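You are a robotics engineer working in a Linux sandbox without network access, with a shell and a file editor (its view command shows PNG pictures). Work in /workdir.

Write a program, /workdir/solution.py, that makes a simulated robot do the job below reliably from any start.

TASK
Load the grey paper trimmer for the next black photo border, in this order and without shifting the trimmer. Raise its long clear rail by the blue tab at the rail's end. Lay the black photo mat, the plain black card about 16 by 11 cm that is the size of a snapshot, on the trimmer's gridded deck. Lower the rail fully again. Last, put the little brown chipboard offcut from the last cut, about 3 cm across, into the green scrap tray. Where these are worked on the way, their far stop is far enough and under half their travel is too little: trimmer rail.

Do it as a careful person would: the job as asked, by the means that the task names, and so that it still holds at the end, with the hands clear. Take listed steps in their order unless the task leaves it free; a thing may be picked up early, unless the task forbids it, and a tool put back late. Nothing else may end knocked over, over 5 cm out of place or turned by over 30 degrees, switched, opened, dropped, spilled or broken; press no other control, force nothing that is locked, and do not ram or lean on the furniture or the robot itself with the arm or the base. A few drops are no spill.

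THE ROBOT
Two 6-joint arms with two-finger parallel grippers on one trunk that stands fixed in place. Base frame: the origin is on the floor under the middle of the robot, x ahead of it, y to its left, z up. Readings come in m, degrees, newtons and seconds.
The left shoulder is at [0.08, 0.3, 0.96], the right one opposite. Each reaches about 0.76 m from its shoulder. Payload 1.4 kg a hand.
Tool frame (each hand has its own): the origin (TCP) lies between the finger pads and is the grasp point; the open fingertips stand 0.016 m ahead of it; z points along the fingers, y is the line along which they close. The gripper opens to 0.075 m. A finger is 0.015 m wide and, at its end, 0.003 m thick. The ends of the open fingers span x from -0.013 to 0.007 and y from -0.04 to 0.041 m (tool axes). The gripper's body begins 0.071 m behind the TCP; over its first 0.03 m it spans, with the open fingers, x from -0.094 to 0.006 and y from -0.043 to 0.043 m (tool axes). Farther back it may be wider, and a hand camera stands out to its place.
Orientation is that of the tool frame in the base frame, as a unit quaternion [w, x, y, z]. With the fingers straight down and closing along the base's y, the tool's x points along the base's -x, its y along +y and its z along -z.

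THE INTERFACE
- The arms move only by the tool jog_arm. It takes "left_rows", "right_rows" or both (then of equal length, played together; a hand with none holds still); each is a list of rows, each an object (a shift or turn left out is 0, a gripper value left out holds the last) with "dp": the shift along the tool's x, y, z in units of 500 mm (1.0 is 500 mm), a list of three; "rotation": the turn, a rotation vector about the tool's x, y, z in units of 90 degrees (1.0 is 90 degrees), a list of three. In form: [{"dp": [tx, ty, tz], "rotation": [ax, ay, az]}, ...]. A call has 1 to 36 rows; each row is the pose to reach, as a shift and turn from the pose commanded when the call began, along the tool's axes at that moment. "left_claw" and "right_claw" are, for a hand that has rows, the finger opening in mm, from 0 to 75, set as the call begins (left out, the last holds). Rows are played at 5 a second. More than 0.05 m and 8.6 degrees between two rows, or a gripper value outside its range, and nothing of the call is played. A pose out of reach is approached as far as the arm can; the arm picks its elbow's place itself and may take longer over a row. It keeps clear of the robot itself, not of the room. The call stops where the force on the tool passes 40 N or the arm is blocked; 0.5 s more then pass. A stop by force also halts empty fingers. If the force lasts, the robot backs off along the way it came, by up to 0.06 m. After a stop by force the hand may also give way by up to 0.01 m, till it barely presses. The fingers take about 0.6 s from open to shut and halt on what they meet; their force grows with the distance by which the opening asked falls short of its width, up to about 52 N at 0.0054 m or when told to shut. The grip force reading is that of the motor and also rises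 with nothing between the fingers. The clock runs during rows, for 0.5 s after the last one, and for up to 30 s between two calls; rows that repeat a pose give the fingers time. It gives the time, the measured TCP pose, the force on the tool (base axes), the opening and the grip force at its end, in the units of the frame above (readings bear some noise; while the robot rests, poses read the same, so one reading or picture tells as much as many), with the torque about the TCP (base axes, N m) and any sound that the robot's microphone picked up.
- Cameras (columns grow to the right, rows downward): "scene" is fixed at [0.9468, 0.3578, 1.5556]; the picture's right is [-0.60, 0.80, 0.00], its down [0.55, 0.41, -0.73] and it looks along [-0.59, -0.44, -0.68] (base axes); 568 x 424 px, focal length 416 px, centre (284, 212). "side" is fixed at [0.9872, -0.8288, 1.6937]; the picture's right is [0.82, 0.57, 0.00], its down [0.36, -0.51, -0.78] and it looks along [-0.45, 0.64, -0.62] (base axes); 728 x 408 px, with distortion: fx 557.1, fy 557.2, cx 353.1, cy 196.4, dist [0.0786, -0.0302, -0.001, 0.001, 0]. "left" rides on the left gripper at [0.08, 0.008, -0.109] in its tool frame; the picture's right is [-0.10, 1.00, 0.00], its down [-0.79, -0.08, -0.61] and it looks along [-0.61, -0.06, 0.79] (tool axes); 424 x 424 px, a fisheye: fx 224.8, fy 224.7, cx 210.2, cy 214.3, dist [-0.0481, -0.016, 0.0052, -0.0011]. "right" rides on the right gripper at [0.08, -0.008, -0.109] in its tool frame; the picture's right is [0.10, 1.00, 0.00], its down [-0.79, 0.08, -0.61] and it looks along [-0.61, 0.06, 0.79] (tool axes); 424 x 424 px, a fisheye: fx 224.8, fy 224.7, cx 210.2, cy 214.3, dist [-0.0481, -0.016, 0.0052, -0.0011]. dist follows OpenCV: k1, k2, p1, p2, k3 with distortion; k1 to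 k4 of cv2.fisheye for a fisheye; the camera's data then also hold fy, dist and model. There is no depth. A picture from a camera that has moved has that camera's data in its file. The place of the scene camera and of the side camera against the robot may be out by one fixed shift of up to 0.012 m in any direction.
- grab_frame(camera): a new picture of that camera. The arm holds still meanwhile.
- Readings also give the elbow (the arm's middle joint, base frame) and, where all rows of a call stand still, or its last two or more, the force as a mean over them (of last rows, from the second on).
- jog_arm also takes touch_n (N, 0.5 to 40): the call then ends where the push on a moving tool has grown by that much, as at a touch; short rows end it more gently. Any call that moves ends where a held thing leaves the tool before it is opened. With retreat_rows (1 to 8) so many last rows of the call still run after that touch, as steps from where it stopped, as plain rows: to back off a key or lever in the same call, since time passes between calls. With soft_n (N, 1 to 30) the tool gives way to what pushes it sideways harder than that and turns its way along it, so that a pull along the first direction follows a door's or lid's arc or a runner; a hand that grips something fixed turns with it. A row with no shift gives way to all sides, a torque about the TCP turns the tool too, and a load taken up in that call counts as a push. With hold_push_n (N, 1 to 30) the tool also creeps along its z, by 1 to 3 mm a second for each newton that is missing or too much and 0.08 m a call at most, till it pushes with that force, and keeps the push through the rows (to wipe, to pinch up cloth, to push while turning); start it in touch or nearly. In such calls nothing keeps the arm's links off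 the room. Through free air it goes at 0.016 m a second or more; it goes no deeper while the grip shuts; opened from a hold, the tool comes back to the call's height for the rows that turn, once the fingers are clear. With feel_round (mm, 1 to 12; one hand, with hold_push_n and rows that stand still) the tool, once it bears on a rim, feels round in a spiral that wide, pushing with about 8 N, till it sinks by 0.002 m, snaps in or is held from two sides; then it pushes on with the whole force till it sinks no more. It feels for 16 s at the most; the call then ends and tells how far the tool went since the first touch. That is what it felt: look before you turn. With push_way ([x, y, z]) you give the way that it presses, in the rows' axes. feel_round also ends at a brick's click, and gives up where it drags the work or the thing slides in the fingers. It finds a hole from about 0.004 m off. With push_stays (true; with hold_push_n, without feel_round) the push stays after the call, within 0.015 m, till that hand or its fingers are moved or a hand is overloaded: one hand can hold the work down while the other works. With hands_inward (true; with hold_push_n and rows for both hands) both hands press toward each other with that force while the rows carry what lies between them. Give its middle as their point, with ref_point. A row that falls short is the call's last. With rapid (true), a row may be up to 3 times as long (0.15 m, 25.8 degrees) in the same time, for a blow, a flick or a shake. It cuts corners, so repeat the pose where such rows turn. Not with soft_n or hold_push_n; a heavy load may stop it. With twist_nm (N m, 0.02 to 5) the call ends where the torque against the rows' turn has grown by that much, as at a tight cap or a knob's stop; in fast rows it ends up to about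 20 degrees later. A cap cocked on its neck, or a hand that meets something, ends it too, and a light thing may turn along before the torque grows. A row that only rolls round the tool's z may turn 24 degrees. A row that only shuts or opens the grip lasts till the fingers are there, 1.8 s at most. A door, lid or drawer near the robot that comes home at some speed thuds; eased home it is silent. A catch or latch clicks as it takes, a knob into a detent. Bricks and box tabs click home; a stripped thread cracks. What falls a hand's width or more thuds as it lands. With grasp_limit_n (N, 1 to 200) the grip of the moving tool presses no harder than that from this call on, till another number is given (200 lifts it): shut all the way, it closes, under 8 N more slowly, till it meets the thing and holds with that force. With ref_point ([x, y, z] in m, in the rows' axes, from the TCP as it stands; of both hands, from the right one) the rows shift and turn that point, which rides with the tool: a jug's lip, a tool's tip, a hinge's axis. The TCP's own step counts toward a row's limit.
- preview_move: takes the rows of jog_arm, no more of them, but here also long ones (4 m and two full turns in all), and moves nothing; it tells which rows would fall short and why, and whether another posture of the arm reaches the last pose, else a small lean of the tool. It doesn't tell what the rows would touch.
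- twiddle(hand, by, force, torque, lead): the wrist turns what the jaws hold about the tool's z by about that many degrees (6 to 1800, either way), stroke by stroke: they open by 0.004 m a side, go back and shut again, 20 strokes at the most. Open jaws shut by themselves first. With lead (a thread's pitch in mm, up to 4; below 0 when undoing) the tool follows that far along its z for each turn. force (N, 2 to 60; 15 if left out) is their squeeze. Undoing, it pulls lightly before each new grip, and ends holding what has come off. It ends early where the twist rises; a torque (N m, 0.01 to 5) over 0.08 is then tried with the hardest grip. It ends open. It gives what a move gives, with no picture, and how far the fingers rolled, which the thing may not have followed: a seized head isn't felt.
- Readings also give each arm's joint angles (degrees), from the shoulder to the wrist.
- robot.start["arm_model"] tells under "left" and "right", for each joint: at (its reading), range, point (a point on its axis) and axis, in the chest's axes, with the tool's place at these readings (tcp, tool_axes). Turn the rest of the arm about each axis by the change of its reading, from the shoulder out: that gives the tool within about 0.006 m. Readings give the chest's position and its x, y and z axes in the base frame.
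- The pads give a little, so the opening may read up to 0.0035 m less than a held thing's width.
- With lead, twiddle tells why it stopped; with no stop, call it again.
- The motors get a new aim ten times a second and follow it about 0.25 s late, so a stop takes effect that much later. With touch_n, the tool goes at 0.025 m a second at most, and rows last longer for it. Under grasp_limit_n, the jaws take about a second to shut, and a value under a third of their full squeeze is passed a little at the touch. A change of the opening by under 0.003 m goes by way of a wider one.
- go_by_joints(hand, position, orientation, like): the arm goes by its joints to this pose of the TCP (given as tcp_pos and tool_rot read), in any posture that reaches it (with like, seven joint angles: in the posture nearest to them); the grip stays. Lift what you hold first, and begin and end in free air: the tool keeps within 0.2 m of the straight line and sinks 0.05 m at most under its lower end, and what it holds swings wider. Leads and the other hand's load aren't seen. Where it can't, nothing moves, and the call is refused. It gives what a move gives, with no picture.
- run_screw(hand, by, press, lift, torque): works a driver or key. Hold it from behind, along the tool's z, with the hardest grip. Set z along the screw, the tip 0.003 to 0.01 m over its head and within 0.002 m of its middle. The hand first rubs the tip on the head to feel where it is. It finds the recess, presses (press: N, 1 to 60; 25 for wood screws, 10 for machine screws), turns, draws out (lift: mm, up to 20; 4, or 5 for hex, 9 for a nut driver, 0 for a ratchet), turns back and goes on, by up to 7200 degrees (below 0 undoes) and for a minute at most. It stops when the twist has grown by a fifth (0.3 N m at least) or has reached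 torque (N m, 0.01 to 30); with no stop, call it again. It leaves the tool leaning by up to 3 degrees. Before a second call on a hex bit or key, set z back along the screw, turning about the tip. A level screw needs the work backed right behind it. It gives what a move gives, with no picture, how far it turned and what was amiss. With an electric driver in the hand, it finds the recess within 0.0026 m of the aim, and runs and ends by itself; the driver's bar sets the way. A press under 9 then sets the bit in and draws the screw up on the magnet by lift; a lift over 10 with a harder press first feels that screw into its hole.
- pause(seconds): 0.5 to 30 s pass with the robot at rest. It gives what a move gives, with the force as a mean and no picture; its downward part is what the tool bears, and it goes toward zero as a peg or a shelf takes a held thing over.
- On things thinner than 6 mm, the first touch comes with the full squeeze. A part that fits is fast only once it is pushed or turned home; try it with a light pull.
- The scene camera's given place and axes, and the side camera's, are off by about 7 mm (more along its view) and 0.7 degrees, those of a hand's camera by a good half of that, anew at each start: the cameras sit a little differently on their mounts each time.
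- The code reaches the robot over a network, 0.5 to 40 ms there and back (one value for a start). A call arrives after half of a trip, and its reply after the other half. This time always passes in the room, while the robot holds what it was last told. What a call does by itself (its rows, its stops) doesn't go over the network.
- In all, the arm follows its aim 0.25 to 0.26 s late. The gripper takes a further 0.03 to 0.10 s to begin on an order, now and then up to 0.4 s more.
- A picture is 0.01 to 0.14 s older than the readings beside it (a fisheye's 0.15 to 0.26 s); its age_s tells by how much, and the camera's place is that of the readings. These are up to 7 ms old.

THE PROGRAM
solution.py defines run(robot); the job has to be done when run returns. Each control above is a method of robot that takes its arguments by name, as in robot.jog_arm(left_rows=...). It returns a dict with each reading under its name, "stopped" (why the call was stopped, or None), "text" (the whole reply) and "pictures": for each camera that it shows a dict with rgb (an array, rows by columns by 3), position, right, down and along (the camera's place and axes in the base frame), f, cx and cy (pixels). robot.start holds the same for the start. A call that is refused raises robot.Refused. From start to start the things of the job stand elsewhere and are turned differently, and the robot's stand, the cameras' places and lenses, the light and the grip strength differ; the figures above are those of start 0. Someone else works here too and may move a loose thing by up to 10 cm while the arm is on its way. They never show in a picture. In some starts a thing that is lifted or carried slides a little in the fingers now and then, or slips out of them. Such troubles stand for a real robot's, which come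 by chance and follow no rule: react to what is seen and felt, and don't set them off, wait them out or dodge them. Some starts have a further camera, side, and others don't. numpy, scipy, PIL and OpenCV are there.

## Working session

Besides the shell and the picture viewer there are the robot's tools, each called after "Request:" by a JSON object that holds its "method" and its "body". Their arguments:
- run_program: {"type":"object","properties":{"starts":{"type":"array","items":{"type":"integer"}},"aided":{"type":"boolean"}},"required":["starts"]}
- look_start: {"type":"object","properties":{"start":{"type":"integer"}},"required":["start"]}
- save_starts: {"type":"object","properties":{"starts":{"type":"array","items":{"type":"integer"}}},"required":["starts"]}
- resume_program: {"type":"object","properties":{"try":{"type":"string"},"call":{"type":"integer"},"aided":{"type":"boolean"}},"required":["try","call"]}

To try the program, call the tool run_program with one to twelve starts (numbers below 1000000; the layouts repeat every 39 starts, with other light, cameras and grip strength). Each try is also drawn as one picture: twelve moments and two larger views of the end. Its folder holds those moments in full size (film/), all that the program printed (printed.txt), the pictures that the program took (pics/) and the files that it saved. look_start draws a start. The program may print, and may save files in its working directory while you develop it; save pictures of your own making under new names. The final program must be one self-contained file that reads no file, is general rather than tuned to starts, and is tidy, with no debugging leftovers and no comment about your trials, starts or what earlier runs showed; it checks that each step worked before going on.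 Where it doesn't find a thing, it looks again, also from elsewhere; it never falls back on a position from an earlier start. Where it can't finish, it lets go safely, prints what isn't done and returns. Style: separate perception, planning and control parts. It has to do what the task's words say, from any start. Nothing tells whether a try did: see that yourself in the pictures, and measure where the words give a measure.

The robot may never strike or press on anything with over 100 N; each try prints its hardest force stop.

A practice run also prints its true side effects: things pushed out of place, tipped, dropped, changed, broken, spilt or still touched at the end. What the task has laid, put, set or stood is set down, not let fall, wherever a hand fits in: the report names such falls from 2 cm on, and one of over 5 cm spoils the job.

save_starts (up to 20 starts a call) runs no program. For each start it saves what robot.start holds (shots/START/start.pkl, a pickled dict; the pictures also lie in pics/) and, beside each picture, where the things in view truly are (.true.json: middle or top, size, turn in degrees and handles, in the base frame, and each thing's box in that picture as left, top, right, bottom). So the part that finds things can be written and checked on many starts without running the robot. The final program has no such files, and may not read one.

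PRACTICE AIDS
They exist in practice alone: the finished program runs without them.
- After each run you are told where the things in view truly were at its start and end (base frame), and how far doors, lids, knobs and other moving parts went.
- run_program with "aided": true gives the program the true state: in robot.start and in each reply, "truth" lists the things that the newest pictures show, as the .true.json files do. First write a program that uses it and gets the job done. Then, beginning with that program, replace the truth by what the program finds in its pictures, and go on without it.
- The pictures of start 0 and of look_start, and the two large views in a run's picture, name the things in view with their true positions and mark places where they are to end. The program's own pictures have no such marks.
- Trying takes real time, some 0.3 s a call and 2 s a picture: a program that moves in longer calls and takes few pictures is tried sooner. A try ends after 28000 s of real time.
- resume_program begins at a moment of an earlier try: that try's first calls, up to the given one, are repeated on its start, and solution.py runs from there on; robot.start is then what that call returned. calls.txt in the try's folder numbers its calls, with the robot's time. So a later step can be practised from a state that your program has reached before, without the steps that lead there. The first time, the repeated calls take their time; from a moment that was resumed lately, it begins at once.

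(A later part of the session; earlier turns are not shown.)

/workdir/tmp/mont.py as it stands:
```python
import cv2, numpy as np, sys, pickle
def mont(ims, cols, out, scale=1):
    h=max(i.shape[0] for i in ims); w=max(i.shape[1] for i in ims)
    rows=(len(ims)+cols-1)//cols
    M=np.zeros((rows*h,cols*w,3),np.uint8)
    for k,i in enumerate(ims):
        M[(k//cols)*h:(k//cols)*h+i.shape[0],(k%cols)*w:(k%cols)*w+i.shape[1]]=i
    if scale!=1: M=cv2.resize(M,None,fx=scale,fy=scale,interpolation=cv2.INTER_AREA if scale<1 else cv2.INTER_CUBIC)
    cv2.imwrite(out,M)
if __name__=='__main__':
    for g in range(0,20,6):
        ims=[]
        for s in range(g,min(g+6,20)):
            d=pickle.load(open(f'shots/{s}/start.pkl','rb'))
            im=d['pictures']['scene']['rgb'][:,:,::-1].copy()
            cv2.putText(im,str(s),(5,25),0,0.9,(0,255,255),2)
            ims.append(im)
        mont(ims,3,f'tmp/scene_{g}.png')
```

View /workdir/tmp/scene_0.png

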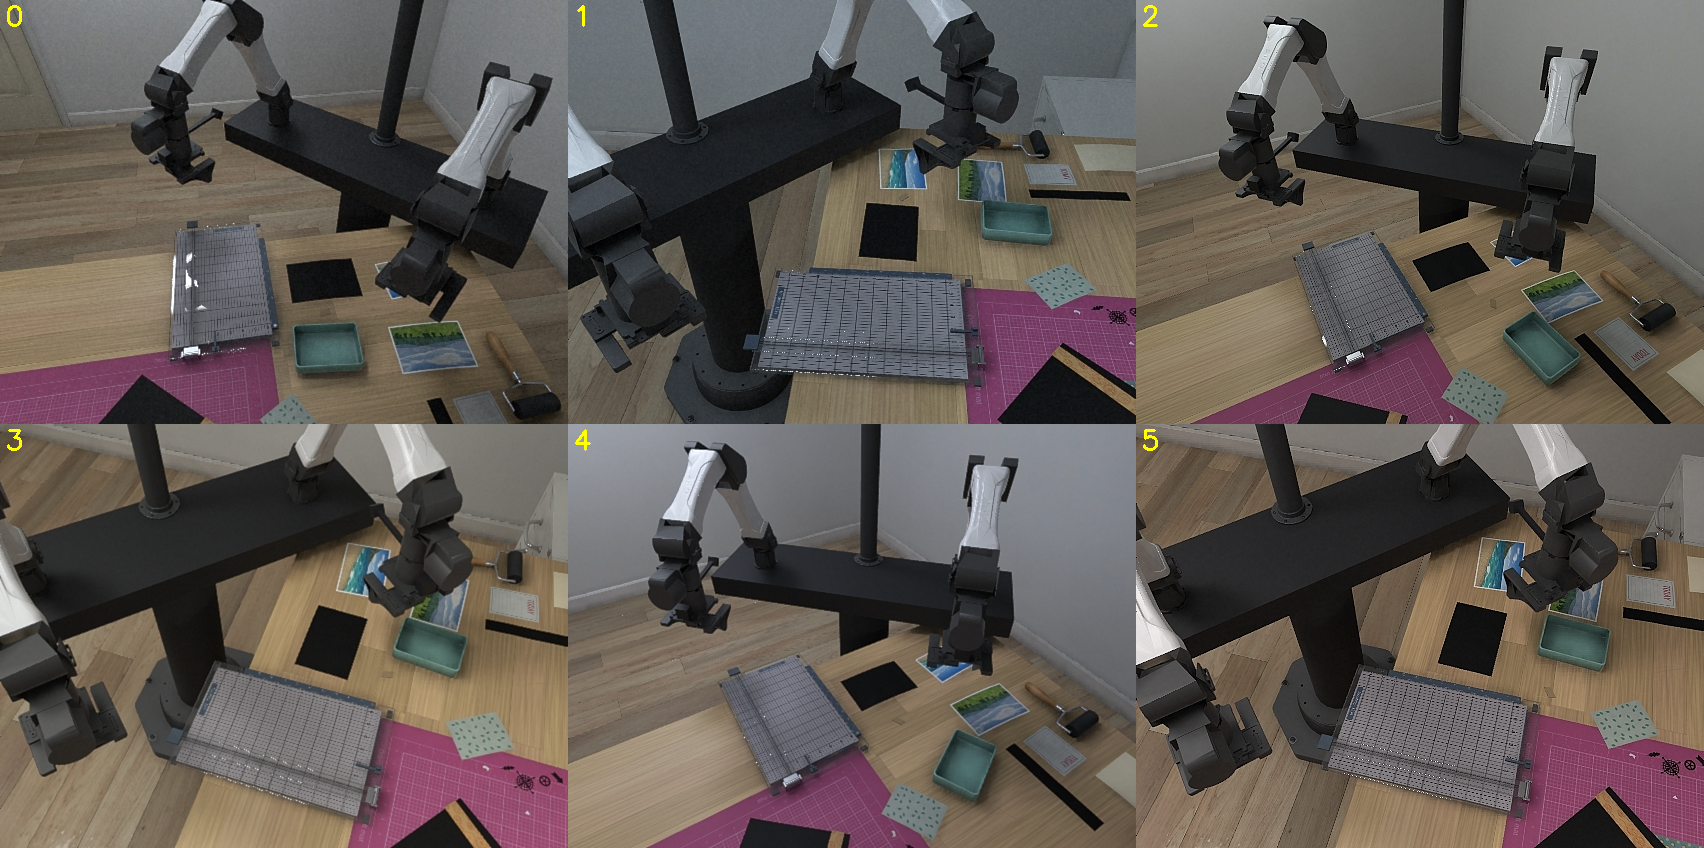

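View /workdir/tmp/scene_6.png

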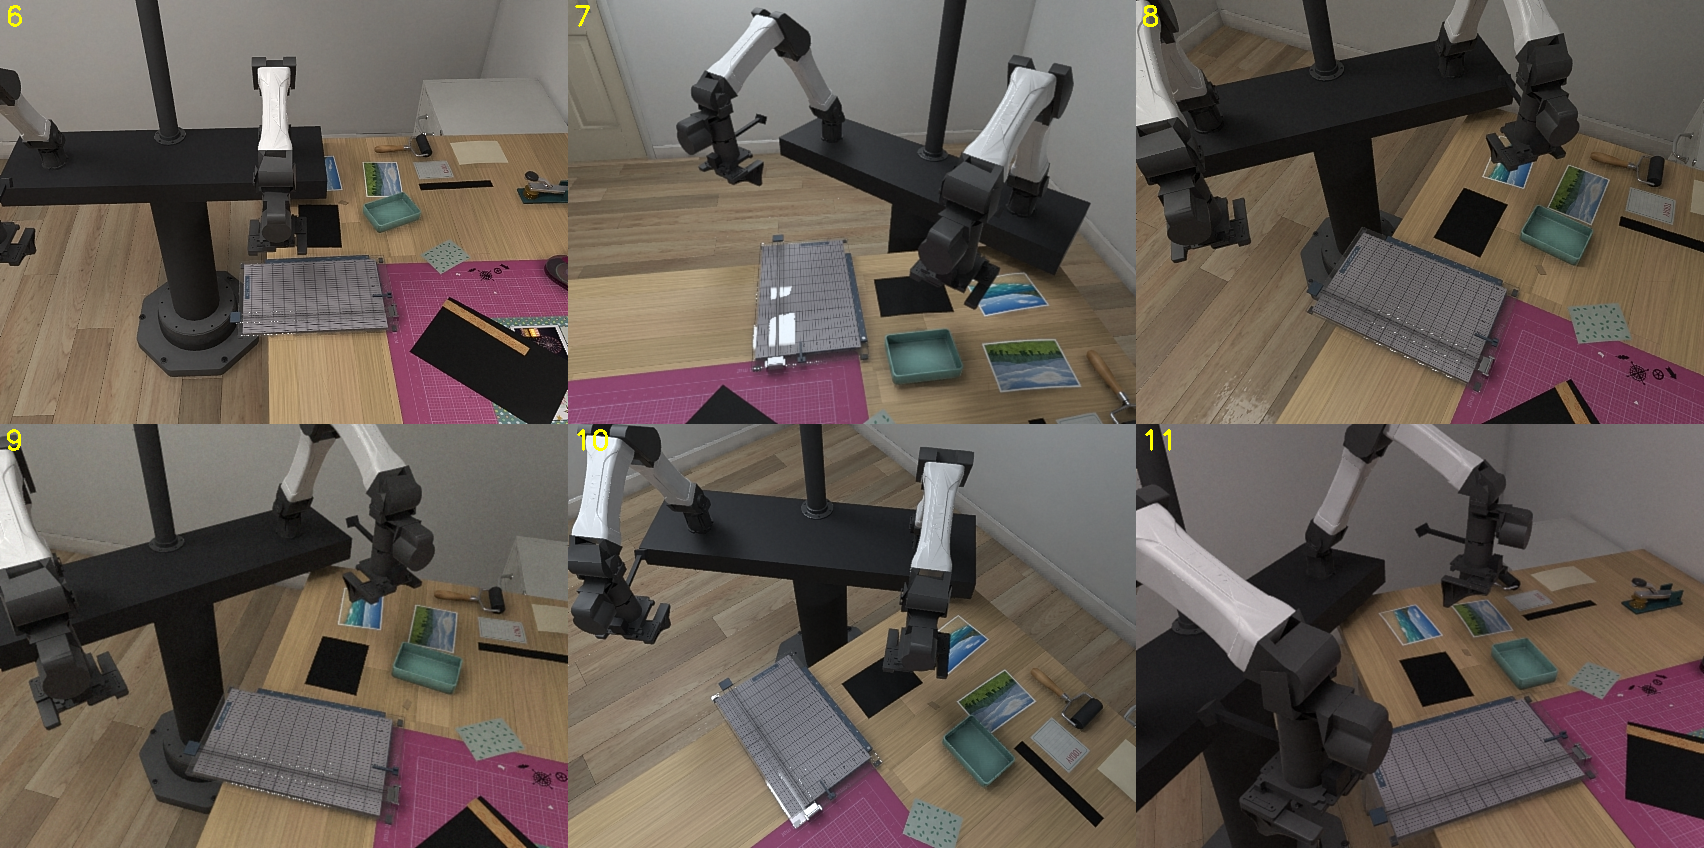

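View /workdir/tmp/scene_12.png

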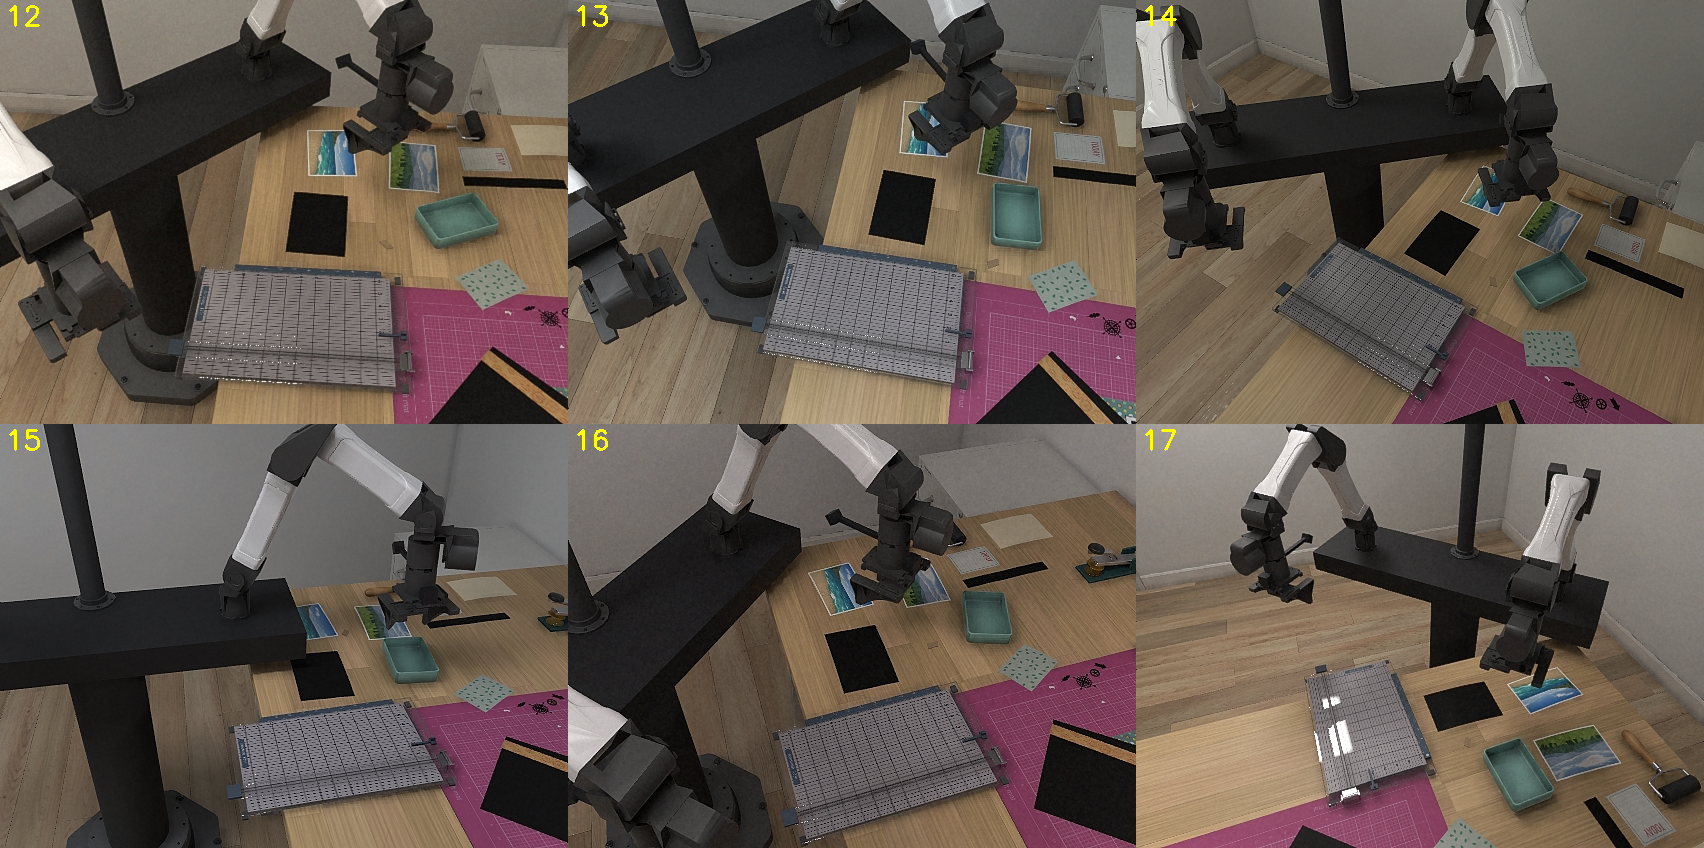

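Request:
{"method": "save_starts", "body": {"starts": [20,21,22,23,24,25,26,27,28,29,30,31,32,33,34,35,36,37,38]}}

```text
shots/20: start.pkl, pics/000_scene.true.json, pics/000_right.true.json, pics/000_left.true.json, pics/000_side.true.json
shots/21: start.pkl, pics/000_scene.true.json, pics/000_right.true.json, pics/000_left.true.json, pics/000_side.true.json
shots/22: start.pkl, pics/000_scene.true.json, pics/000_right.true.json, pics/000_left.true.json, pics/000_side.true.json
shots/23: start.pkl, pics/000_scene.true.json, pics/000_right.true.json, pics/000_left.true.json, pics/000_side.true.json
shots/24: start.pkl, pics/000_scene.true.json, pics/000_right.true.json, pics/000_left.true.json, pics/000_side.true.json
shots/25: start.pkl, pics/000_scene.true.json, pics/000_right.true.json, pics/000_left.true.json, pics/000_side.true.json
shots/26: start.pkl, pics/000_scene.true.json, pics/000_right.true.json, pics/000_left.true.json, pics/000_side.true.json
shots/27: start.pkl, pics/000_scene.true.json, pics/000_right.true.json, pics/000_left.true.json, pics/000_side.true.json
shots/28: start.pkl, pics/000_scene.true.json, pics/000_right.true.json, pics/000_left.true.json, pics/000_side.true.json
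shots/29: start.pkl, pics/000_scene.true.json, pics/000_right.true.json, pics/000_left.true.json, pics/000_side.true.json
shots/30: start.pkl, pics/000_scene.true.json, pics/000_right.true.json, pics/000_left.true.json, pics/000_side.true.json
shots/31: start.pkl, pics/000_scene.true.json, pics/000_right.true.json, pics/000_left.true.json, pics/000_side.true.json
shots/32: start.pkl, pics/000_scene.true.json, pics/000_right.true.json, pics/000_left.true.json, pics/000_side.true.json
shots/33: start.pkl, pics/000_scene.true.json, pics/000_right.true.json, pics/000_left.true.json, pics/000_side.true.json
shots/34: start.pkl, pics/000_scene.true.json, pics/000_right.true.json, pics/000_left.true.json, pics/000_side.true.json
shots/35: start.pkl, pics/000_scene.true.json, pics/000_right.true.json, pics/000_left.true.json, pics/000_side.true.json
shots/36: start.pkl, pics/000_scene.true.json, pics/000_right.true.json, pics/000_left.true.json, pics/000_side.true.json
shots/37: start.pkl, pics/000_scene.true.json, pics/000_right.true.json, pics/000_left.true.json, pics/000_side.true.json
shots/38: start.pkl, pics/000_scene.true.json, pics/000_right.true.json, pics/000_left.true.json, pics/000_side.true.json
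```

```bash
cd /workdir; cat > tmp/common.py <<'E'
import json,pickle,glob,numpy as np
def truth(s):
    T={}
    for f in glob.glob(f'/workdir/shots/{s}/pics/*.true.json'):
        for t in json.load(open(f))['things']: T[t['name']]=t
    return T
def start(s): return pickle.load(open(f'/workdir/shots/{s}/start.pkl','rb'))
E
python3 - <<'E'
import sys; sys.path.insert(0,'/workdir/tmp')
from common import *
for s in range(39):
    T=truth(s); d=start(s)
    tr=T['trimmer deck']; a=np.radians(tr['yaw']); R=np.array([[np.cos(a),np.sin(a)],[-np.sin(a),np.cos(a)]])
    loc=lambda n: np.round(R@(np.array(T[n]['centre'][:2])-tr['top'][:2]),3) if n in T else None
    print(s,len(d['pictures']),tr['top'],tr['yaw'],'mat',T['black photo mat']['centre'][:2],loc('black photo mat'),'off',T.get('chipboard offcut',{}).get('centre'),loc('chipboard offcut'),'tray',T['green scrap tray']['centre'][:2],loc('green scrap tray'),np.round(d['left_tcp_pos'],2),np.round(d['right_tcp_pos'],2))
E
```

```text
0 4 [0.563, -0.097, 0.771] -45.0 mat [0.417, 0.092] [-0.237  0.03 ] off [0.488, 0.142, 0.761] [-0.222  0.116] tray [0.563, 0.191] [-0.204  0.204] [0.4  0.3  0.89] [ 0.4  -0.3   0.88]
1 4 [0.528, 0.009, 0.771] -45.0 mat [0.382, 0.198] [-0.237  0.03 ] off [0.324, 0.291, 0.761] [-0.344  0.055] tray [0.536, 0.392] [-0.265  0.276] [0.39 0.3  0.89] [ 0.4  -0.3   0.88]
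2 4 [0.528, -0.061, 0.771] -45.0 mat [0.382, 0.127] [-0.236  0.03 ] off [0.464, 0.249, 0.761] [-0.264  0.174] tray [0.552, 0.361] [-0.281  0.315] [0.4  0.3  0.88] [ 0.4  -0.3   0.88]
3 4 [0.528, 0.009, 0.771] -45.0 mat [0.382, 0.198] [-0.237  0.03 ] off [0.5, 0.254, 0.761] [-0.193  0.153] tray [0.491, 0.357] [-0.272  0.22 ] [0.4  0.3  0.89] [ 0.4  -0.3   0.88]
4 4 [0.528, -0.061, 0.771] -45.0 mat [0.382, 0.127] [-0.236  0.03 ] off [0.482, 0.194, 0.761] [-0.213  0.148] tray [0.57, 0.344] [-0.257  0.316] [0.39 0.3  0.89] [ 0.4  -0.3   0.88]
5 4 [0.528, 0.009, 0.771] -45.0 mat [0.382, 0.198] [-0.237  0.03 ] off [0.562, 0.254, 0.761] [-0.149  0.197] tray [0.502, 0.358] [-0.265  0.228] [0.4  0.3  0.89] [ 0.4  -0.3   0.88]
6 4 [0.467, 0.38, 0.771] 0.0 mat [0.23, 0.41] [-0.237  0.03 ] off [0.146, 0.483, 0.761] [-0.321  0.103] tray [0.202, 0.605] [-0.265  0.225] [0.4  0.3  0.89] [ 0.4  -0.3   0.88]
7 4 [0.528, 0.009, 0.771] -45.0 mat [0.382, 0.198] [-0.237  0.03 ] off [0.455, 0.262, 0.761] [-0.231  0.127] tray [0.512, 0.296] [-0.214  0.192] [0.4  0.3  0.88] [ 0.4  -0.3   0.88]
8 4 [0.599, 0.009, 0.771] -45.0 mat [0.453, 0.198] [-0.237  0.03 ] off [0.616, 0.282, 0.761] [-0.181  0.205] tray [0.556, 0.346] [-0.269  0.208] [0.4  0.3  0.88] [ 0.4  -0.3   0.88]
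9 4 [0.599, 0.009, 0.771] -45.0 mat [0.453, 0.198] [-0.237  0.03 ] off [0.616, 0.253, 0.761] [-0.161  0.185] tray [0.566, 0.345] [-0.261  0.214] [0.4  0.3  0.89] [ 0.4  -0.3   0.88]
10 4 [0.563, 0.045, 0.771] -45.0 mat [0.417, 0.233] [-0.236  0.03 ] off [0.457, 0.356, 0.761] [-0.295  0.145] tray [0.557, 0.451] [-0.291  0.283] [0.4  0.3  0.89] [ 0.4  -0.3   0.88]
11 4 [0.563, -0.026, 0.771] -45.0 mat [0.417, 0.163] [-0.237  0.03 ] off [0.446, 0.273, 0.761] [-0.294  0.129] tray [0.574, 0.27] [-0.202  0.217] [0.4  0.3  0.89] [ 0.4  -0.3   0.88]
12 4 [0.563, -0.026, 0.771] -45.0 mat [0.417, 0.163] [-0.237  0.03 ] off [0.541, 0.221, 0.761] [-0.19   0.159] tray [0.591, 0.356] [-0.25  0.29] [0.4  0.3  0.89] [ 0.4  -0.3   0.88]
13 4 [0.599, 0.009, 0.771] -45.0 mat [0.453, 0.198] [-0.237  0.03 ] off [0.65, 0.259, 0.761] [-0.141  0.213] tray [0.601, 0.356] [-0.244  0.247] [0.4  0.3  0.89] [ 0.4  -0.3   0.88]
14 4 [0.563, -0.026, 0.771] -45.0 mat [0.417, 0.163] [-0.237  0.03 ] off [0.549, 0.239, 0.761] [-0.197  0.177] tray [0.581, 0.353] [-0.255  0.281] [0.4  0.3  0.89] [ 0.4  -0.3   0.88]
15 4 [0.417, 0.43, 0.771] 0.0 mat [0.18, 0.46] [-0.237  0.03 ] off [0.034, 0.555, 0.761] [-0.383  0.125] tray [0.182, 0.654] [-0.235  0.224] [0.19 0.63 0.88] [ 0.4  -0.3   0.88]
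16 4 [0.563, 0.045, 0.771] -45.0 mat [0.417, 0.233] [-0.236  0.03 ] off [0.533, 0.333, 0.761] [-0.225  0.182] tray [0.604, 0.447] [-0.255  0.313] [0.4  0.3  0.89] [ 0.4  -0.3   0.88]
17 4 [0.599, 0.009, 0.771] -45.0 mat [0.453, 0.198] [-0.237  0.03 ] off [0.543, 0.246, 0.761] [-0.207  0.128] tray [0.578, 0.363] [-0.265  0.235] [0.4  0.3  0.89] [ 0.4  -0.3   0.88]
18 4 [0.528, -0.061, 0.771] -45.0 mat [0.382, 0.127] [-0.236  0.03 ] off [0.465, 0.204, 0.761] [-0.232  0.143] tray [0.522, 0.3] [-0.26   0.251] [0.4  0.3  0.89] [ 0.4  -0.3   0.88]
19 4 [0.599, 0.009, 0.771] -45.0 mat [0.453, 0.198] [-0.237  0.03 ] off [0.525, 0.243, 0.761] [-0.218  0.113] tray [0.597, 0.404] [-0.281  0.278] [0.39 0.3  0.89] [ 0.4  -0.3   0.88]
20 4 [0.563, -0.026, 0.771] -45.0 mat [0.417, 0.163] [-0.237  0.03 ] off [0.385, 0.288, 0.761] [-0.348  0.096] tray [0.598, 0.385] [-0.266  0.315] [0.4  0.3  0.89] [ 0.4  -0.3   0.88]
21 4 [0.467, 0.43, 0.771] 0.0 mat [0.23, 0.46] [-0.237  0.03 ] off [0.088, 0.583, 0.761] [-0.379  0.153] tray [0.253, 0.605] [-0.214  0.175] [0.19 0.63 0.88] [ 0.4  -0.3   0.88]
22 4 [0.563, -0.026, 0.771] -45.0 mat [0.417, 0.163] [-0.237  0.03 ] off [0.497, 0.24, 0.761] [-0.235  0.141] tray [0.581, 0.35] [-0.253  0.279] [0.4  0.3  0.88] [ 0.4  -0.3   0.88]
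23 4 [0.599, 0.009, 0.771] -45.0 mat [0.453, 0.198] [-0.237  0.03 ] off [0.552, 0.225, 0.761] [-0.186  0.12 ] tray [0.623, 0.428] [-0.279  0.313] [0.4  0.3  0.88] [ 0.4  -0.3   0.88]
24 4 [0.528, 0.009, 0.771] -45.0 mat [0.382, 0.198] [-0.237  0.03 ] off [0.511, 0.208, 0.761] [-0.153  0.129] tray [0.575, 0.397] [-0.241  0.308] [0.4  0.3  0.89] [ 0.4  -0.3   0.88]
25 4 [0.528, 0.009, 0.771] -45.0 mat [0.382, 0.198] [-0.237  0.03 ] off [0.506, 0.248, 0.761] [-0.185  0.153] tray [0.568, 0.421] [-0.263  0.32 ] [0.4  0.3  0.89] [ 0.39 -0.3   0.88]
26 4 [0.599, 0.009, 0.771] -45.0 mat [0.453, 0.198] [-0.237  0.03 ] off [0.437, 0.348, 0.761] [-0.354  0.125] tray [0.652, 0.395] [-0.235  0.31 ] [0.4  0.3  0.88] [ 0.4  -0.3   0.88]
27 4 [0.528, -0.061, 0.771] -45.0 mat [0.382, 0.127] [-0.236  0.03 ] off [0.31, 0.204, 0.761] [-0.342  0.033] tray [0.504, 0.279] [-0.257  0.223] [0.4  0.3  0.88] [ 0.39 -0.3   0.88]
28 4 [0.563, -0.026, 0.771] -45.0 mat [0.417, 0.163] [-0.237  0.03 ] off [0.529, 0.151, 0.761] [-0.149  0.101] tray [0.523, 0.277] [-0.243  0.186] [0.4  0.3  0.89] [ 0.4  -0.3   0.88]
29 4 [0.599, 0.009, 0.771] -45.0 mat [0.453, 0.198] [-0.237  0.03 ] off [0.539, 0.283, 0.761] [-0.236  0.151] tray [0.617, 0.408] [-0.269  0.295] [0.4  0.3  0.88] [ 0.4  -0.3   0.88]
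30 4 [0.563, -0.026, 0.771] -45.0 mat [0.417, 0.163] [-0.237  0.03 ] off [0.481, 0.258, 0.761] [-0.259  0.143] tray [0.551, 0.353] [-0.276  0.26 ] [0.4  0.3  0.89] [ 0.4  -0.3   0.88]
31 4 [0.563, -0.026, 0.771] -45.0 mat [0.417, 0.163] [-0.237  0.03 ] off [0.587, 0.274, 0.761] [-0.195  0.229] tray [0.622, 0.402] [-0.261  0.344] [0.4  0.3  0.89] [ 0.4  -0.3   0.88]
32 4 [0.528, -0.061, 0.771] -45.0 mat [0.382, 0.127] [-0.236  0.03 ] off [0.483, 0.17, 0.761] [-0.195  0.132] tray [0.511, 0.291] [-0.261  0.237] [0.4  0.3  0.89] [ 0.4  -0.3   0.88]
33 4 [0.563, -0.026, 0.771] -45.0 mat [0.417, 0.163] [-0.237  0.03 ] off [0.575, 0.206, 0.761] [-0.156  0.173] tray [0.6, 0.353] [-0.242  0.294] [0.4  0.3  0.89] [ 0.4  -0.3   0.88]
34 4 [0.528, 0.009, 0.771] -45.0 mat [0.382, 0.198] [-0.237  0.03 ] off [0.504, 0.238, 0.761] [-0.179  0.145] tray [0.555, 0.38] [-0.243  0.281] [0.4  0.3  0.89] [ 0.39 -0.3   0.88]
35 4 [0.599, 0.009, 0.771] -45.0 mat [0.453, 0.198] [-0.237  0.03 ] off [0.577, 0.242, 0.761] [-0.18   0.149] tray [0.598, 0.363] [-0.251  0.25 ] [0.4  0.3  0.89] [ 0.4  -0.3   0.88]
36 4 [0.599, 0.009, 0.771] -45.0 mat [0.453, 0.198] [-0.237  0.03 ] off [0.47, 0.335, 0.761] [-0.322  0.139] tray [0.607, 0.39] [-0.264  0.275] [0.4  0.3  0.89] [ 0.4  -0.3   0.88]
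37 4 [0.563, -0.026, 0.771] -45.0 mat [0.417, 0.163] [-0.237  0.03 ] off [0.431, 0.304, 0.761] [-0.327  0.14 ] tray [0.566, 0.329] [-0.249  0.253] [0.4  0.3  0.89] [ 0.4  -0.3   0.88]
38 4 [0.563, -0.026, 0.771] -45.0 mat [0.417, 0.163] [-0.237  0.03 ] off [0.382, 0.29, 0.761] [-0.351  0.095] tray [0.524, 0.285] [-0.247  0.192] [0.39 0.3  0.89] [ 0.4  -0.3   0.88]
```

```bash
cd /workdir; python3 - <<'E'
import sys; sys.path.insert(0,'/workdir/tmp')
from common import *
from mont import mont
import cv2
ims=[]
for s in [13,15]:
    d=start(s); im=d['pictures']['scene']['rgb'][:,:,::-1]
    ims.append(cv2.resize(im[204:424,170:480],None,fx=3,fy=3,interpolation=cv2.INTER_CUBIC))
for s in [13,15]:
    d=start(s); im=d['pictures']['scene']['rgb'][:,:,::-1]
    ims.append(cv2.resize((255*(im[0:220,200:510]/255)**0.6).astype(np.uint8),None,fx=3,fy=3,interpolation=cv2.INTER_CUBIC))
mont(ims,2,'tmp/a.png')
E
```

```text
(no output)
```

View /workdir/tmp/a.png

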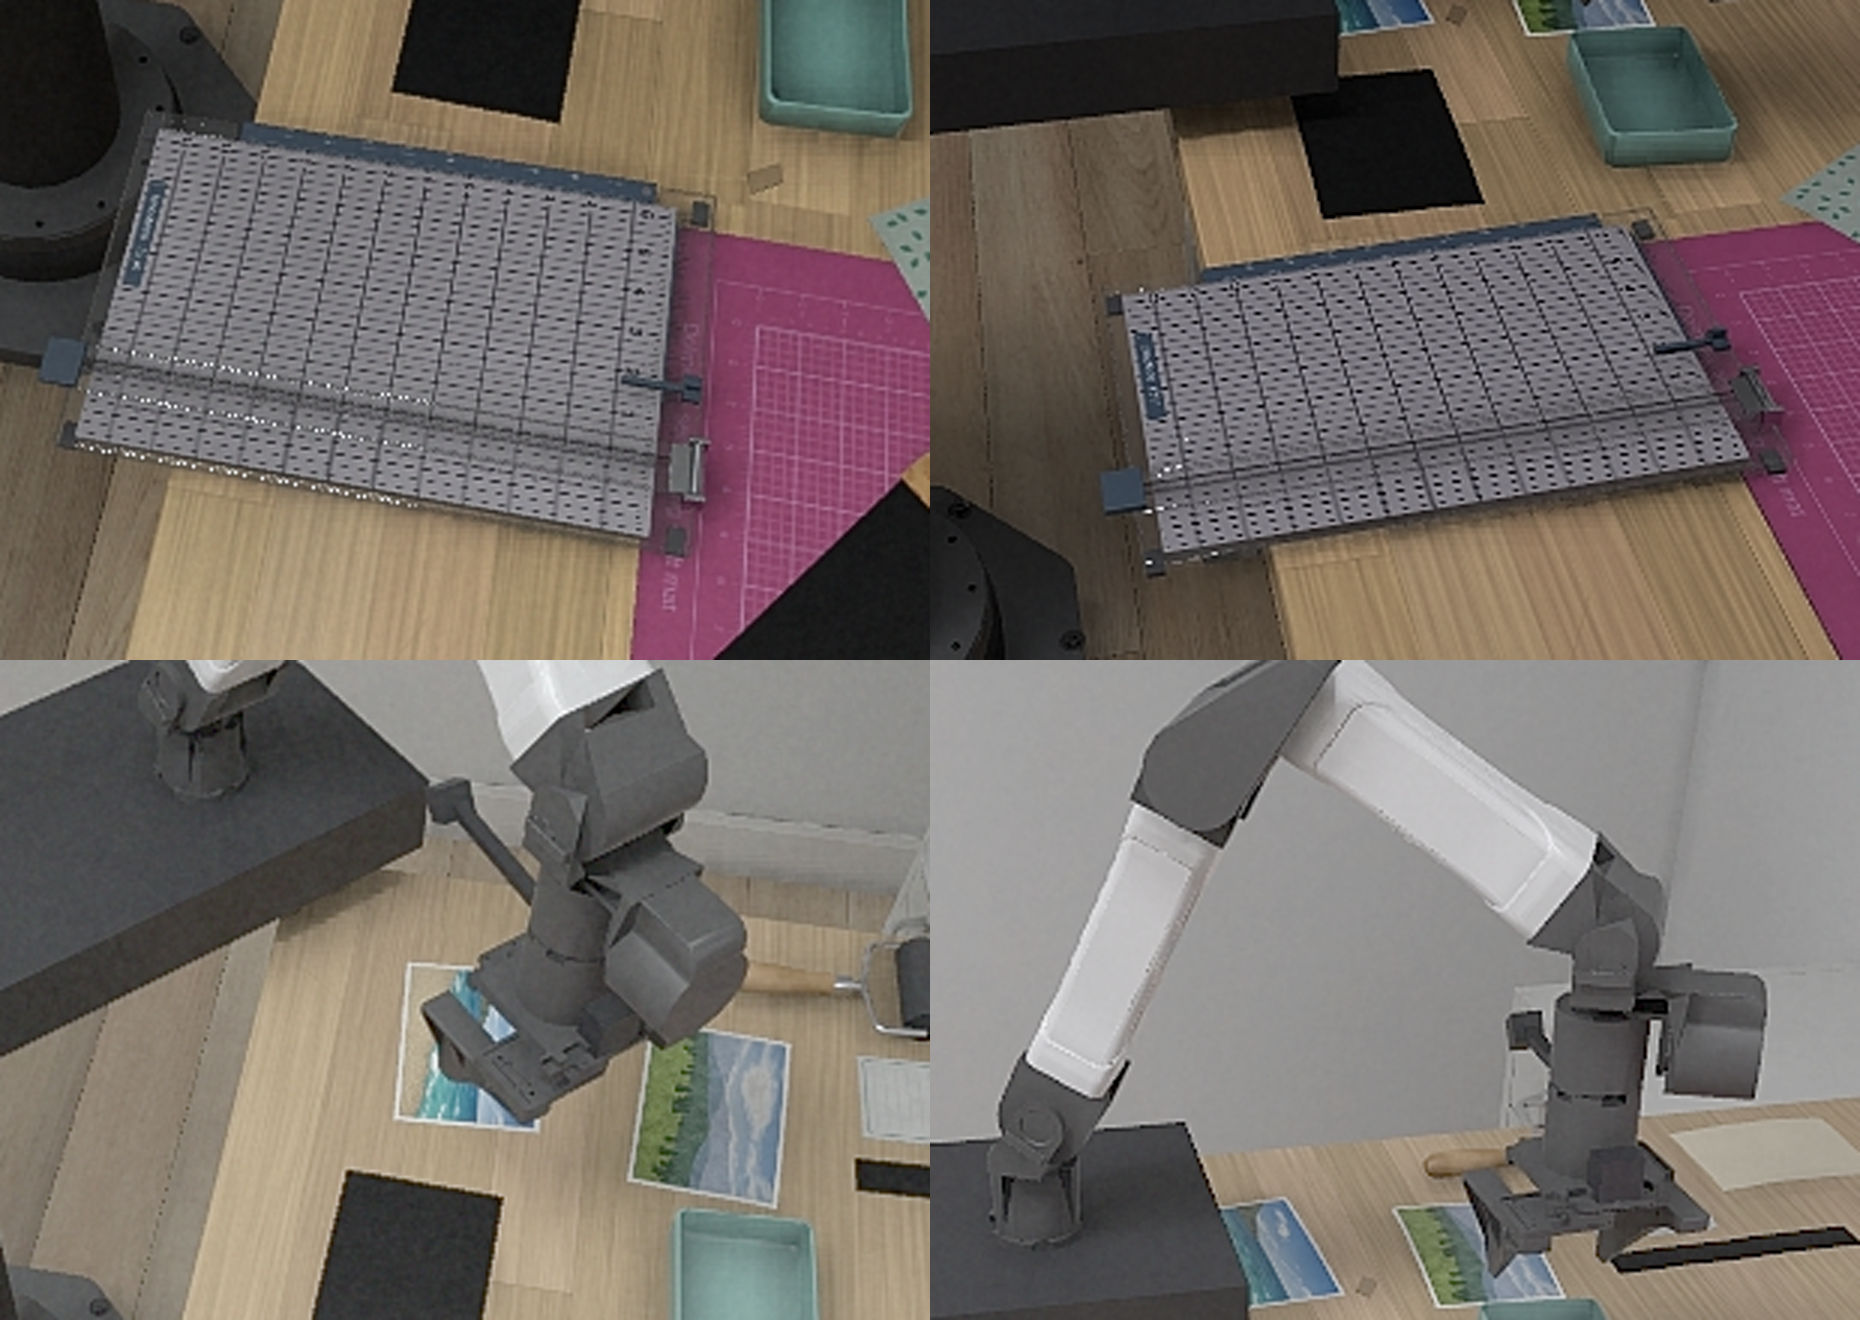

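```bash
cd /workdir; mkdir -p dev; cat > dev/kin.py <<'E'
import numpy as np, cv2
from scipy.spatial.transform import Rotation as Rot
from scipy.optimize import least_squares

def unit(v):
    v=np.asarray(v,float); return v/np.linalg.norm(v)
def rotm(v): return cv2.Rodrigues(np.asarray(v,float))[0]
def rotv(R): return Rot.from_matrix(R).as_rotvec()
def q2R(q): return Rot.from_quat([q[1],q[2],q[3],q[0]]).as_matrix()
def R2q(R):
    q=Rot.from_matrix(R).as_quat(); return [float(q[3]),float(q[0]),float(q[1]),float(q[2])]
def frame(z,y):
    z=unit(z); y=np.asarray(y,float); y=unit(y-z*(y@z)); return np.column_stack([np.cross(y,z),y,z])
def Rz(a): return rotm([0,0,np.radians(a)])
DOWN=np.diag([-1.,1,-1])
class Kin:
    J=[0,1,3,4,5,6]
    def __init__(s,start,side):
        m=start['arm_model'][side]; c=np.array(start['chest position'])
        s.at=np.radians(m['at'])[s.J]; s.rng=np.radians(m['range'])[s.J]
        s.pt=np.array(m['point'])[s.J]+c; s.ax=np.array([unit(m['axis'][j]) for j in s.J])
        s.p0=np.array(m['tcp'])+c
        s.R0=q2R(start[side+'_tool_rot'])
    def fk(s,q,full=False):
        R=np.eye(3); t=np.zeros(3); P=[];A=[]
        for i in range(6):
            P.append(R@s.pt[i]+t); A.append(R@s.ax[i])
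            r=rotm(s.ax[i]*(q[i]-s.at[i])); t=t+R@(s.pt[i]-r@s.pt[i]); R=R@r
        if full: return R@s.p0+t,R@s.R0,np.array(P),np.array(A)
        return R@s.p0+t,R@s.R0
    def ik(s,p,R,q0=None,w=0.2,it=60):
        q=np.array(s.at if q0 is None else q0,float)
        for _ in range(it):
            pp,RR,P,A=s.fk(q,True)
            e=np.r_[p-pp,w*rotv(R@RR.T)]
            J=np.vstack([np.cross(A,pp-P).T,w*A.T])
            dq=J.T@np.linalg.solve(J@J.T+1e-4*np.eye(6),e)
            dq*=min(1,0.3/(np.abs(dq).max()+1e-9))
            q=np.clip(q+dq,s.rng[:,0],s.rng[:,1])
            if np.abs(dq).max()<1e-4: break
        pp,RR=s.fk(q)
        return q,np.linalg.norm(p-pp),np.degrees(np.linalg.norm(rotv(R@RR.T)))
class Arm:
    def __init__(s,robot,side):
        s.r=robot; s.side=side; s.last=robot.start
        s.p,s.R=s.meas()
    def meas(s): return np.array(s.last[s.side+'_tcp_pos']),q2R(s.last[s.side+'_tool_rot'])
    def rows(s,path):
        return [dict(dp=[float(x) for x in s.R.T@(p-s.p)/0.5],rotation=[float(x) for x in rotv(s.R.T@R)/(np.pi/2)]) for p,R in path]
    def line(s,p,R,step=0.03,ang=7,p0=None,R0=None):
        p0=s.p if p0 is None else p0; R0=s.R if R0 is None else R0
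        rv=rotv(R0.T@R); n=int(max(1,np.ceil(np.linalg.norm(p-p0)/step),np.ceil(np.degrees(np.linalg.norm(rv))/ang)))
        return [(p0+(p-p0)*k/n,R0@rotm(rv*k/n)) for k in range(1,n+1)]
    def play(s,path,claw=None,tag='',**kw):
        for i in range(0,len(path),36):
            part=path[i:i+36]; a={s.side+'_rows':s.rows(part)}
            if claw is not None: a[s.side+'_claw']=claw
            s.last=s.r.jog_arm(**a,**kw); s.p,s.R=part[-1]
            s.show(tag)
            if s.last['stopped']: break
        return s.last
    def show(s,tag=''):
        p,R=s.meas(); L=s.last
        print(tag,'t',L['t'],'cmd',np.round(s.p,4),'err mm',np.round((p-s.p)*1e3,1),'deg',np.round(np.degrees(rotv(R@s.R.T)),1),'F',L[s.side+'_force'],'w',L[s.side+'_grip_width'],L[s.side+'_grip_force'],L['stopped'] or '')
    def move(s,p,R=None,step=0.03,ang=7,hold=0,**kw):
        p=np.array(p,float); R=s.R if R is None else R
        return s.play(s.line(p,R,step,ang)+[(p,R)]*hold,**kw)
    def goto(s,p,R,like=None):
        a={} if like is None else dict(like=like)
        s.last=s.r.go_by_joints(hand=s.side,position=[float(x) for x in p],orientation=R2q(R),**a); s.p,s.R=np.array(p,float),R; s.show('goto')
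def T(reply): return {t['name']:t for t in (reply['truth']['things'] if isinstance(reply['truth'],dict) else reply['truth'])}
E
cat > dev/e1.py <<'E'
def run(robot):
    print(robot.start.keys()); print(type(robot.start['truth']))
    t=T(robot.start)
    L=Arm(robot,'left'); Rr=Arm(robot,'right')
    D=Rz(t['trimmer deck']['yaw']); u,v,w=D.T
    tab=np.array(t['trimmer rail']['handles'][0]); mat=np.array(t['black photo mat']['centre'])
    r=L.move(L.p,hold=2); print(r['text']); print(r.keys(), r['pictures'].keys())
    r=robot.preview_move(left_rows=[dict(dp=[0,0,0.01])]); print(r)
    r=robot.preview_move(left_rows=[dict(dp=[-1,0,0.0])]); print(r)
    L.move(mat+[0,0,0.10],Rz(-30)@DOWN); r=robot.grab_frame(camera='left'); print(r.keys(), r['text'])
    L.move(np.array(t['chipboard offcut']['centre'])+[0,0,0.05],Rz(-20)@DOWN,claw=35); robot.grab_frame(camera='left')
    L.move(L.p,claw=0,hold=3); robot.grab_frame(camera='left')
    Rr.move(tab+[0,0,0.10],Rz(45)@DOWN); robot.grab_frame(camera='right')
    Rr.move(tab+[0,0,0.045]+0.05*v,Rz(45)@DOWN); robot.grab_frame(camera='right')
    Rr.move(tab+[0,0,0.06]-0.03*v,frame(v-0.5*w,-u))
    Rr.move(tab+[0,0,0.06]+0.04*v,frame(v-0.2*w,-u)); robot.grab_frame(camera='right');robot.grab_frame(camera='scene');robot.grab_frame(camera='side')
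    Rr.move(tab+[0,0,0.06]+0.02*v-0.07*u,frame(v-u-0.4*w,-u)); robot.grab_frame(camera='right')
    Rr.goto([0.3,-0.4,0.95],DOWN); print(Rr.last['text'])
    L.move(L.p+[0,0,0.1])
    L.move(tab+[0,0,0.07]+0.03*u,frame(u-0.2*w,v),claw=75); robot.grab_frame(camera='left');robot.grab_frame(camera='scene');robot.grab_frame(camera='side')
E
cat dev/kin.py dev/e1.py > solution.py
```

```text
(no output)
```

Request:
{"method": "run_program", "body": {"starts": [13], "aided": true}}

```text
start 13: the program ran to its end; ended at 20 s after 26 calls; force stops 0; side effects: none; picture: runs/003_start13/film.png
truly, at the start (base frame, m): trimmer rail middle [0.631, -0.037, 0.774], turned to -0.0 degrees (shut 0.0, open 100.0); black photo mat middle [0.453, 0.198, 0.762], its own corners [[0.358, 0.219, 0.76], [0.467, 0.102, 0.76], [0.547, 0.177, 0.76], [0.438, 0.294, 0.76]], 100% lying open; trimmer deck top [0.599, 0.009, 0.771], turned -45.0 degrees; chipboard offcut middle [0.65, 0.259, 0.761], turned 72.0 degrees; green scrap tray middle [0.601, 0.356, 0.775], turned 138.0 degrees; beach snapshot middle [0.318, 0.361, 0.762], its own corners [[0.227, 0.372, 0.76], [0.342, 0.272, 0.76], [0.409, 0.349, 0.76], [0.294, 0.449, 0.761]], 100% lying open; hills snapshot middle [0.463, 0.463, 0.762], its own corners [[0.375, 0.485, 0.76], [0.476, 0.373, 0.76], [0.552, 0.441, 0.76], [0.45, 0.554, 0.76]], 100% lying open; swing-out ruler middle [0.532, 0.098, 0.768], turned to 0.0 degrees (shut 0.0, open 90.0); rubber brayer middle [0.424, 0.601, 0.772], turned -42.0 degrees; journal card middle [0.548, 0.598, 0.761], its own corners [[0.486, 0.585, 0.76], [0.542, 0.534, 0.76], [0.61, 0.61, 0.76], [0.554, 0.661, 0.76]], 100% lying open; paper trimmer middle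 [0.598, 0.015, 0.77], turned -45.0 degrees; fern card middle [0.756, 0.331, 0.763], its own corners [[0.706, 0.291, 0.76], [0.779, 0.272, 0.763], [0.805, 0.37, 0.762], [0.732, 0.39, 0.76]], 100% lying open; rubber roller middle [0.474, 0.658, 0.776], turned to -0.1 degrees (shut 0.0, open 360.0); narrow black mat middle [0.633, 0.583, 0.761], its own corners [[0.551, 0.516, 0.76], [0.572, 0.497, 0.76], [0.715, 0.65, 0.76], [0.694, 0.67, 0.76]], 100% lying open; width stop middle [0.725, 0.117, 0.779], slid to 0.0 (shut 0.0, open 0.09); black feather die-cut middle [0.828, 0.334, 0.763], turned -25.0 degrees
truly, at the end (base frame, m): trimmer rail middle [0.631, -0.037, 0.774], turned to -0.0 degrees (shut 0.0, open 100.0); black photo mat middle [0.453, 0.198, 0.762], its own corners [[0.358, 0.219, 0.76], [0.467, 0.102, 0.76], [0.547, 0.177, 0.76], [0.438, 0.294, 0.76]], 100% lying open; trimmer deck top [0.599, 0.009, 0.771], turned -45.0 degrees; chipboard offcut middle [0.65, 0.259, 0.761], turned 72.0 degrees; green scrap tray middle [0.601, 0.356, 0.775], turned 138.0 degrees; paper trimmer middle [0.598, 0.015, 0.77], turned -45.0 degrees; swing-out ruler middle [0.532, 0.098, 0.768], turned to 0.0 degrees (shut 0.0, open 90.0)
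truly, parts that move: trimmer rail turns from 0 (shut) to 100 (open) degrees: -0 at the start, -0 to -0 on the way, -0 at the end; swing-out ruler turns from 0 (shut) to 90 (open) degrees: 0 at the start, 0 to 0 on the way, 0 at the end; rubber roller turns from 0 (shut) to 360 (open) degrees: -0.1 at the start, -0.1 to -0.1 on the way, -0.1 at the end; width stop slides from 0 (shut) to 90 (open) mm: 0 at the start, 0 to 0 on the way, 0 at the end
51, 0.516, 0.76], [0.572, 0.497, 0.76], [0.715, 0.65, 0.76], [0.694, 0.67, 0.76]], 'lies_open': 1.0}, {'name': 'width stop', 'centre': [0.725, 0.117, 0.779], 'handles': [[0.731, 0.123, 0.785]], 'moves': 'slides', 'axis': [-0.71, 0.71, 0.0], 'now': 0.0, 'shut_open': [0.0, 0.09]}, {'name': 'black feather die-cut', 'centre': [0.828, 0.334, 0.763], 'size': [0.008, 0.026, 0.001], 'yaw': -25.0, 'tilt': 0, 'foot_top_z': [0.762, 0.763]}], 'pictures': {}}
 t 2.7 cmd [0.453 0.198 0.862] err mm [0.3 1.3 3.4] deg [-0.3 -0.6  0.6] F [-8.1, 3.0, -0.8] w 0.0751 0.1 
dict_keys(['stopped', 'text', 'taken', 'truth', 'pictures']) taken
 t 4.1 cmd [0.65  0.259 0.811] err mm [-100.1  -41.9   36.4] deg [-0.6 -4.9 -5.7] F [-9.3, 0.7, 0.3] w 0.035 0.1 
 t 5.8 cmd [0.65  0.259 0.811] err mm [-89.1 -43.9  20.7] deg [-0.9 -6.4 -5.6] F [-2.1, -0.3, -2.7] w 0.0 44.8 
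 t 7.9 cmd [ 0.509 -0.166  0.874] err mm [ 0.  -1.8  3.7] deg [ 0.1 -0.3 -0.4] F [-11.4, -3.7, -2.3] w 0.0751 0.0 
 t 8.6 cmd [ 0.5444 -0.1306  0.819 ] err mm [-31.7 -32.6  43.9] deg [-0.2  0.7  0. ] F [2.6, -0.7, -0.6] w 0.0751 0.1 
 t 11.2 cmd [ 0.4878 -0.1872  0.834 ] err mm [-28.6 -30.6  41.2] deg [-0.6  0.1 -0.3] F [4.6, -0.2, -1.4] w 0.0751 0.0 
 t 12.3 cmd [ 0.5373 -0.1377  0.834 ] err mm [-31.8 -30.6  44.9] deg [ 0.1  0.1 -0. ] F [-4.9, -1.3, 3.8] w 0.0751 0.2 
 t 14.3 cmd [ 0.4736 -0.1024  0.834 ] err mm [-31.1 -31.4  44. ] deg [-0.4 -0.3 -0.3] F [-3.8, 1.1, 0.1] w 0.0751 0.1 
goto t 15.5 cmd [ 0.3  -0.4   0.95] err mm [ 2.8 -0.7 -0.7] deg [ 0.  -0.5  0.2] F [0.9, 0.5, -0.2] w 0.0751 0.1 
t: 15.5
left_tcp_pos: [0.5554, 0.2161, 0.8253]
left_tool_rot: [0.042, 0.221, 0.974, 0.002]
left_force: [1.9, -0.7, -4.6]
left_ft_torque: [-0.14, -0.66, 0.04]
left_grip_width: 0.0
left_grip_force: 44.6
left_joint angles: [10.9, 77.7, 0.0, 14.2, 83.4, 90.0, -14.7]
left_elbow: [0.3329, 0.2471, 1.0159]
right_tcp_pos: [0.3028, -0.4007, 0.9493]
right_tool_rot: [0.004, -0.002, 1.0, 0.0]
right_force: [0.9, 0.5, -0.2]
right_ft_torque: [-0.03, -0.08, -0.03]
right_grip_width: 0.0751
right_grip_force: 0.1
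right_joint angles: [-19.4, 7.0, 0.0, 104.1, 68.5, 89.9, -19.6]
right_elbow: [0.109, -0.317, 1.222]
chest position: [-0.0, -0.0001, 0.96]
chest axes: [[1.0, -0.0001, 0.0], [0.0001, 1.0, 0.0], [0.0, 0.0, 1.0]]
 t 16.2 cmd [0.65  0.259 0.911] err mm [-87.1 -43.8 -62.8] deg [-1.1 -8.  -5.8] F [-6.1, 0.8, -1.7] w 0.0 44.1 
 t 19.9 cmd [ 0.5302 -0.1872  0.844 ] err mm [-163.1  -18.9  -62.2] deg [-0.1  0.1 -5.6] F [-2.0, 4.4, 4.0] w 0.0751 0.0
```

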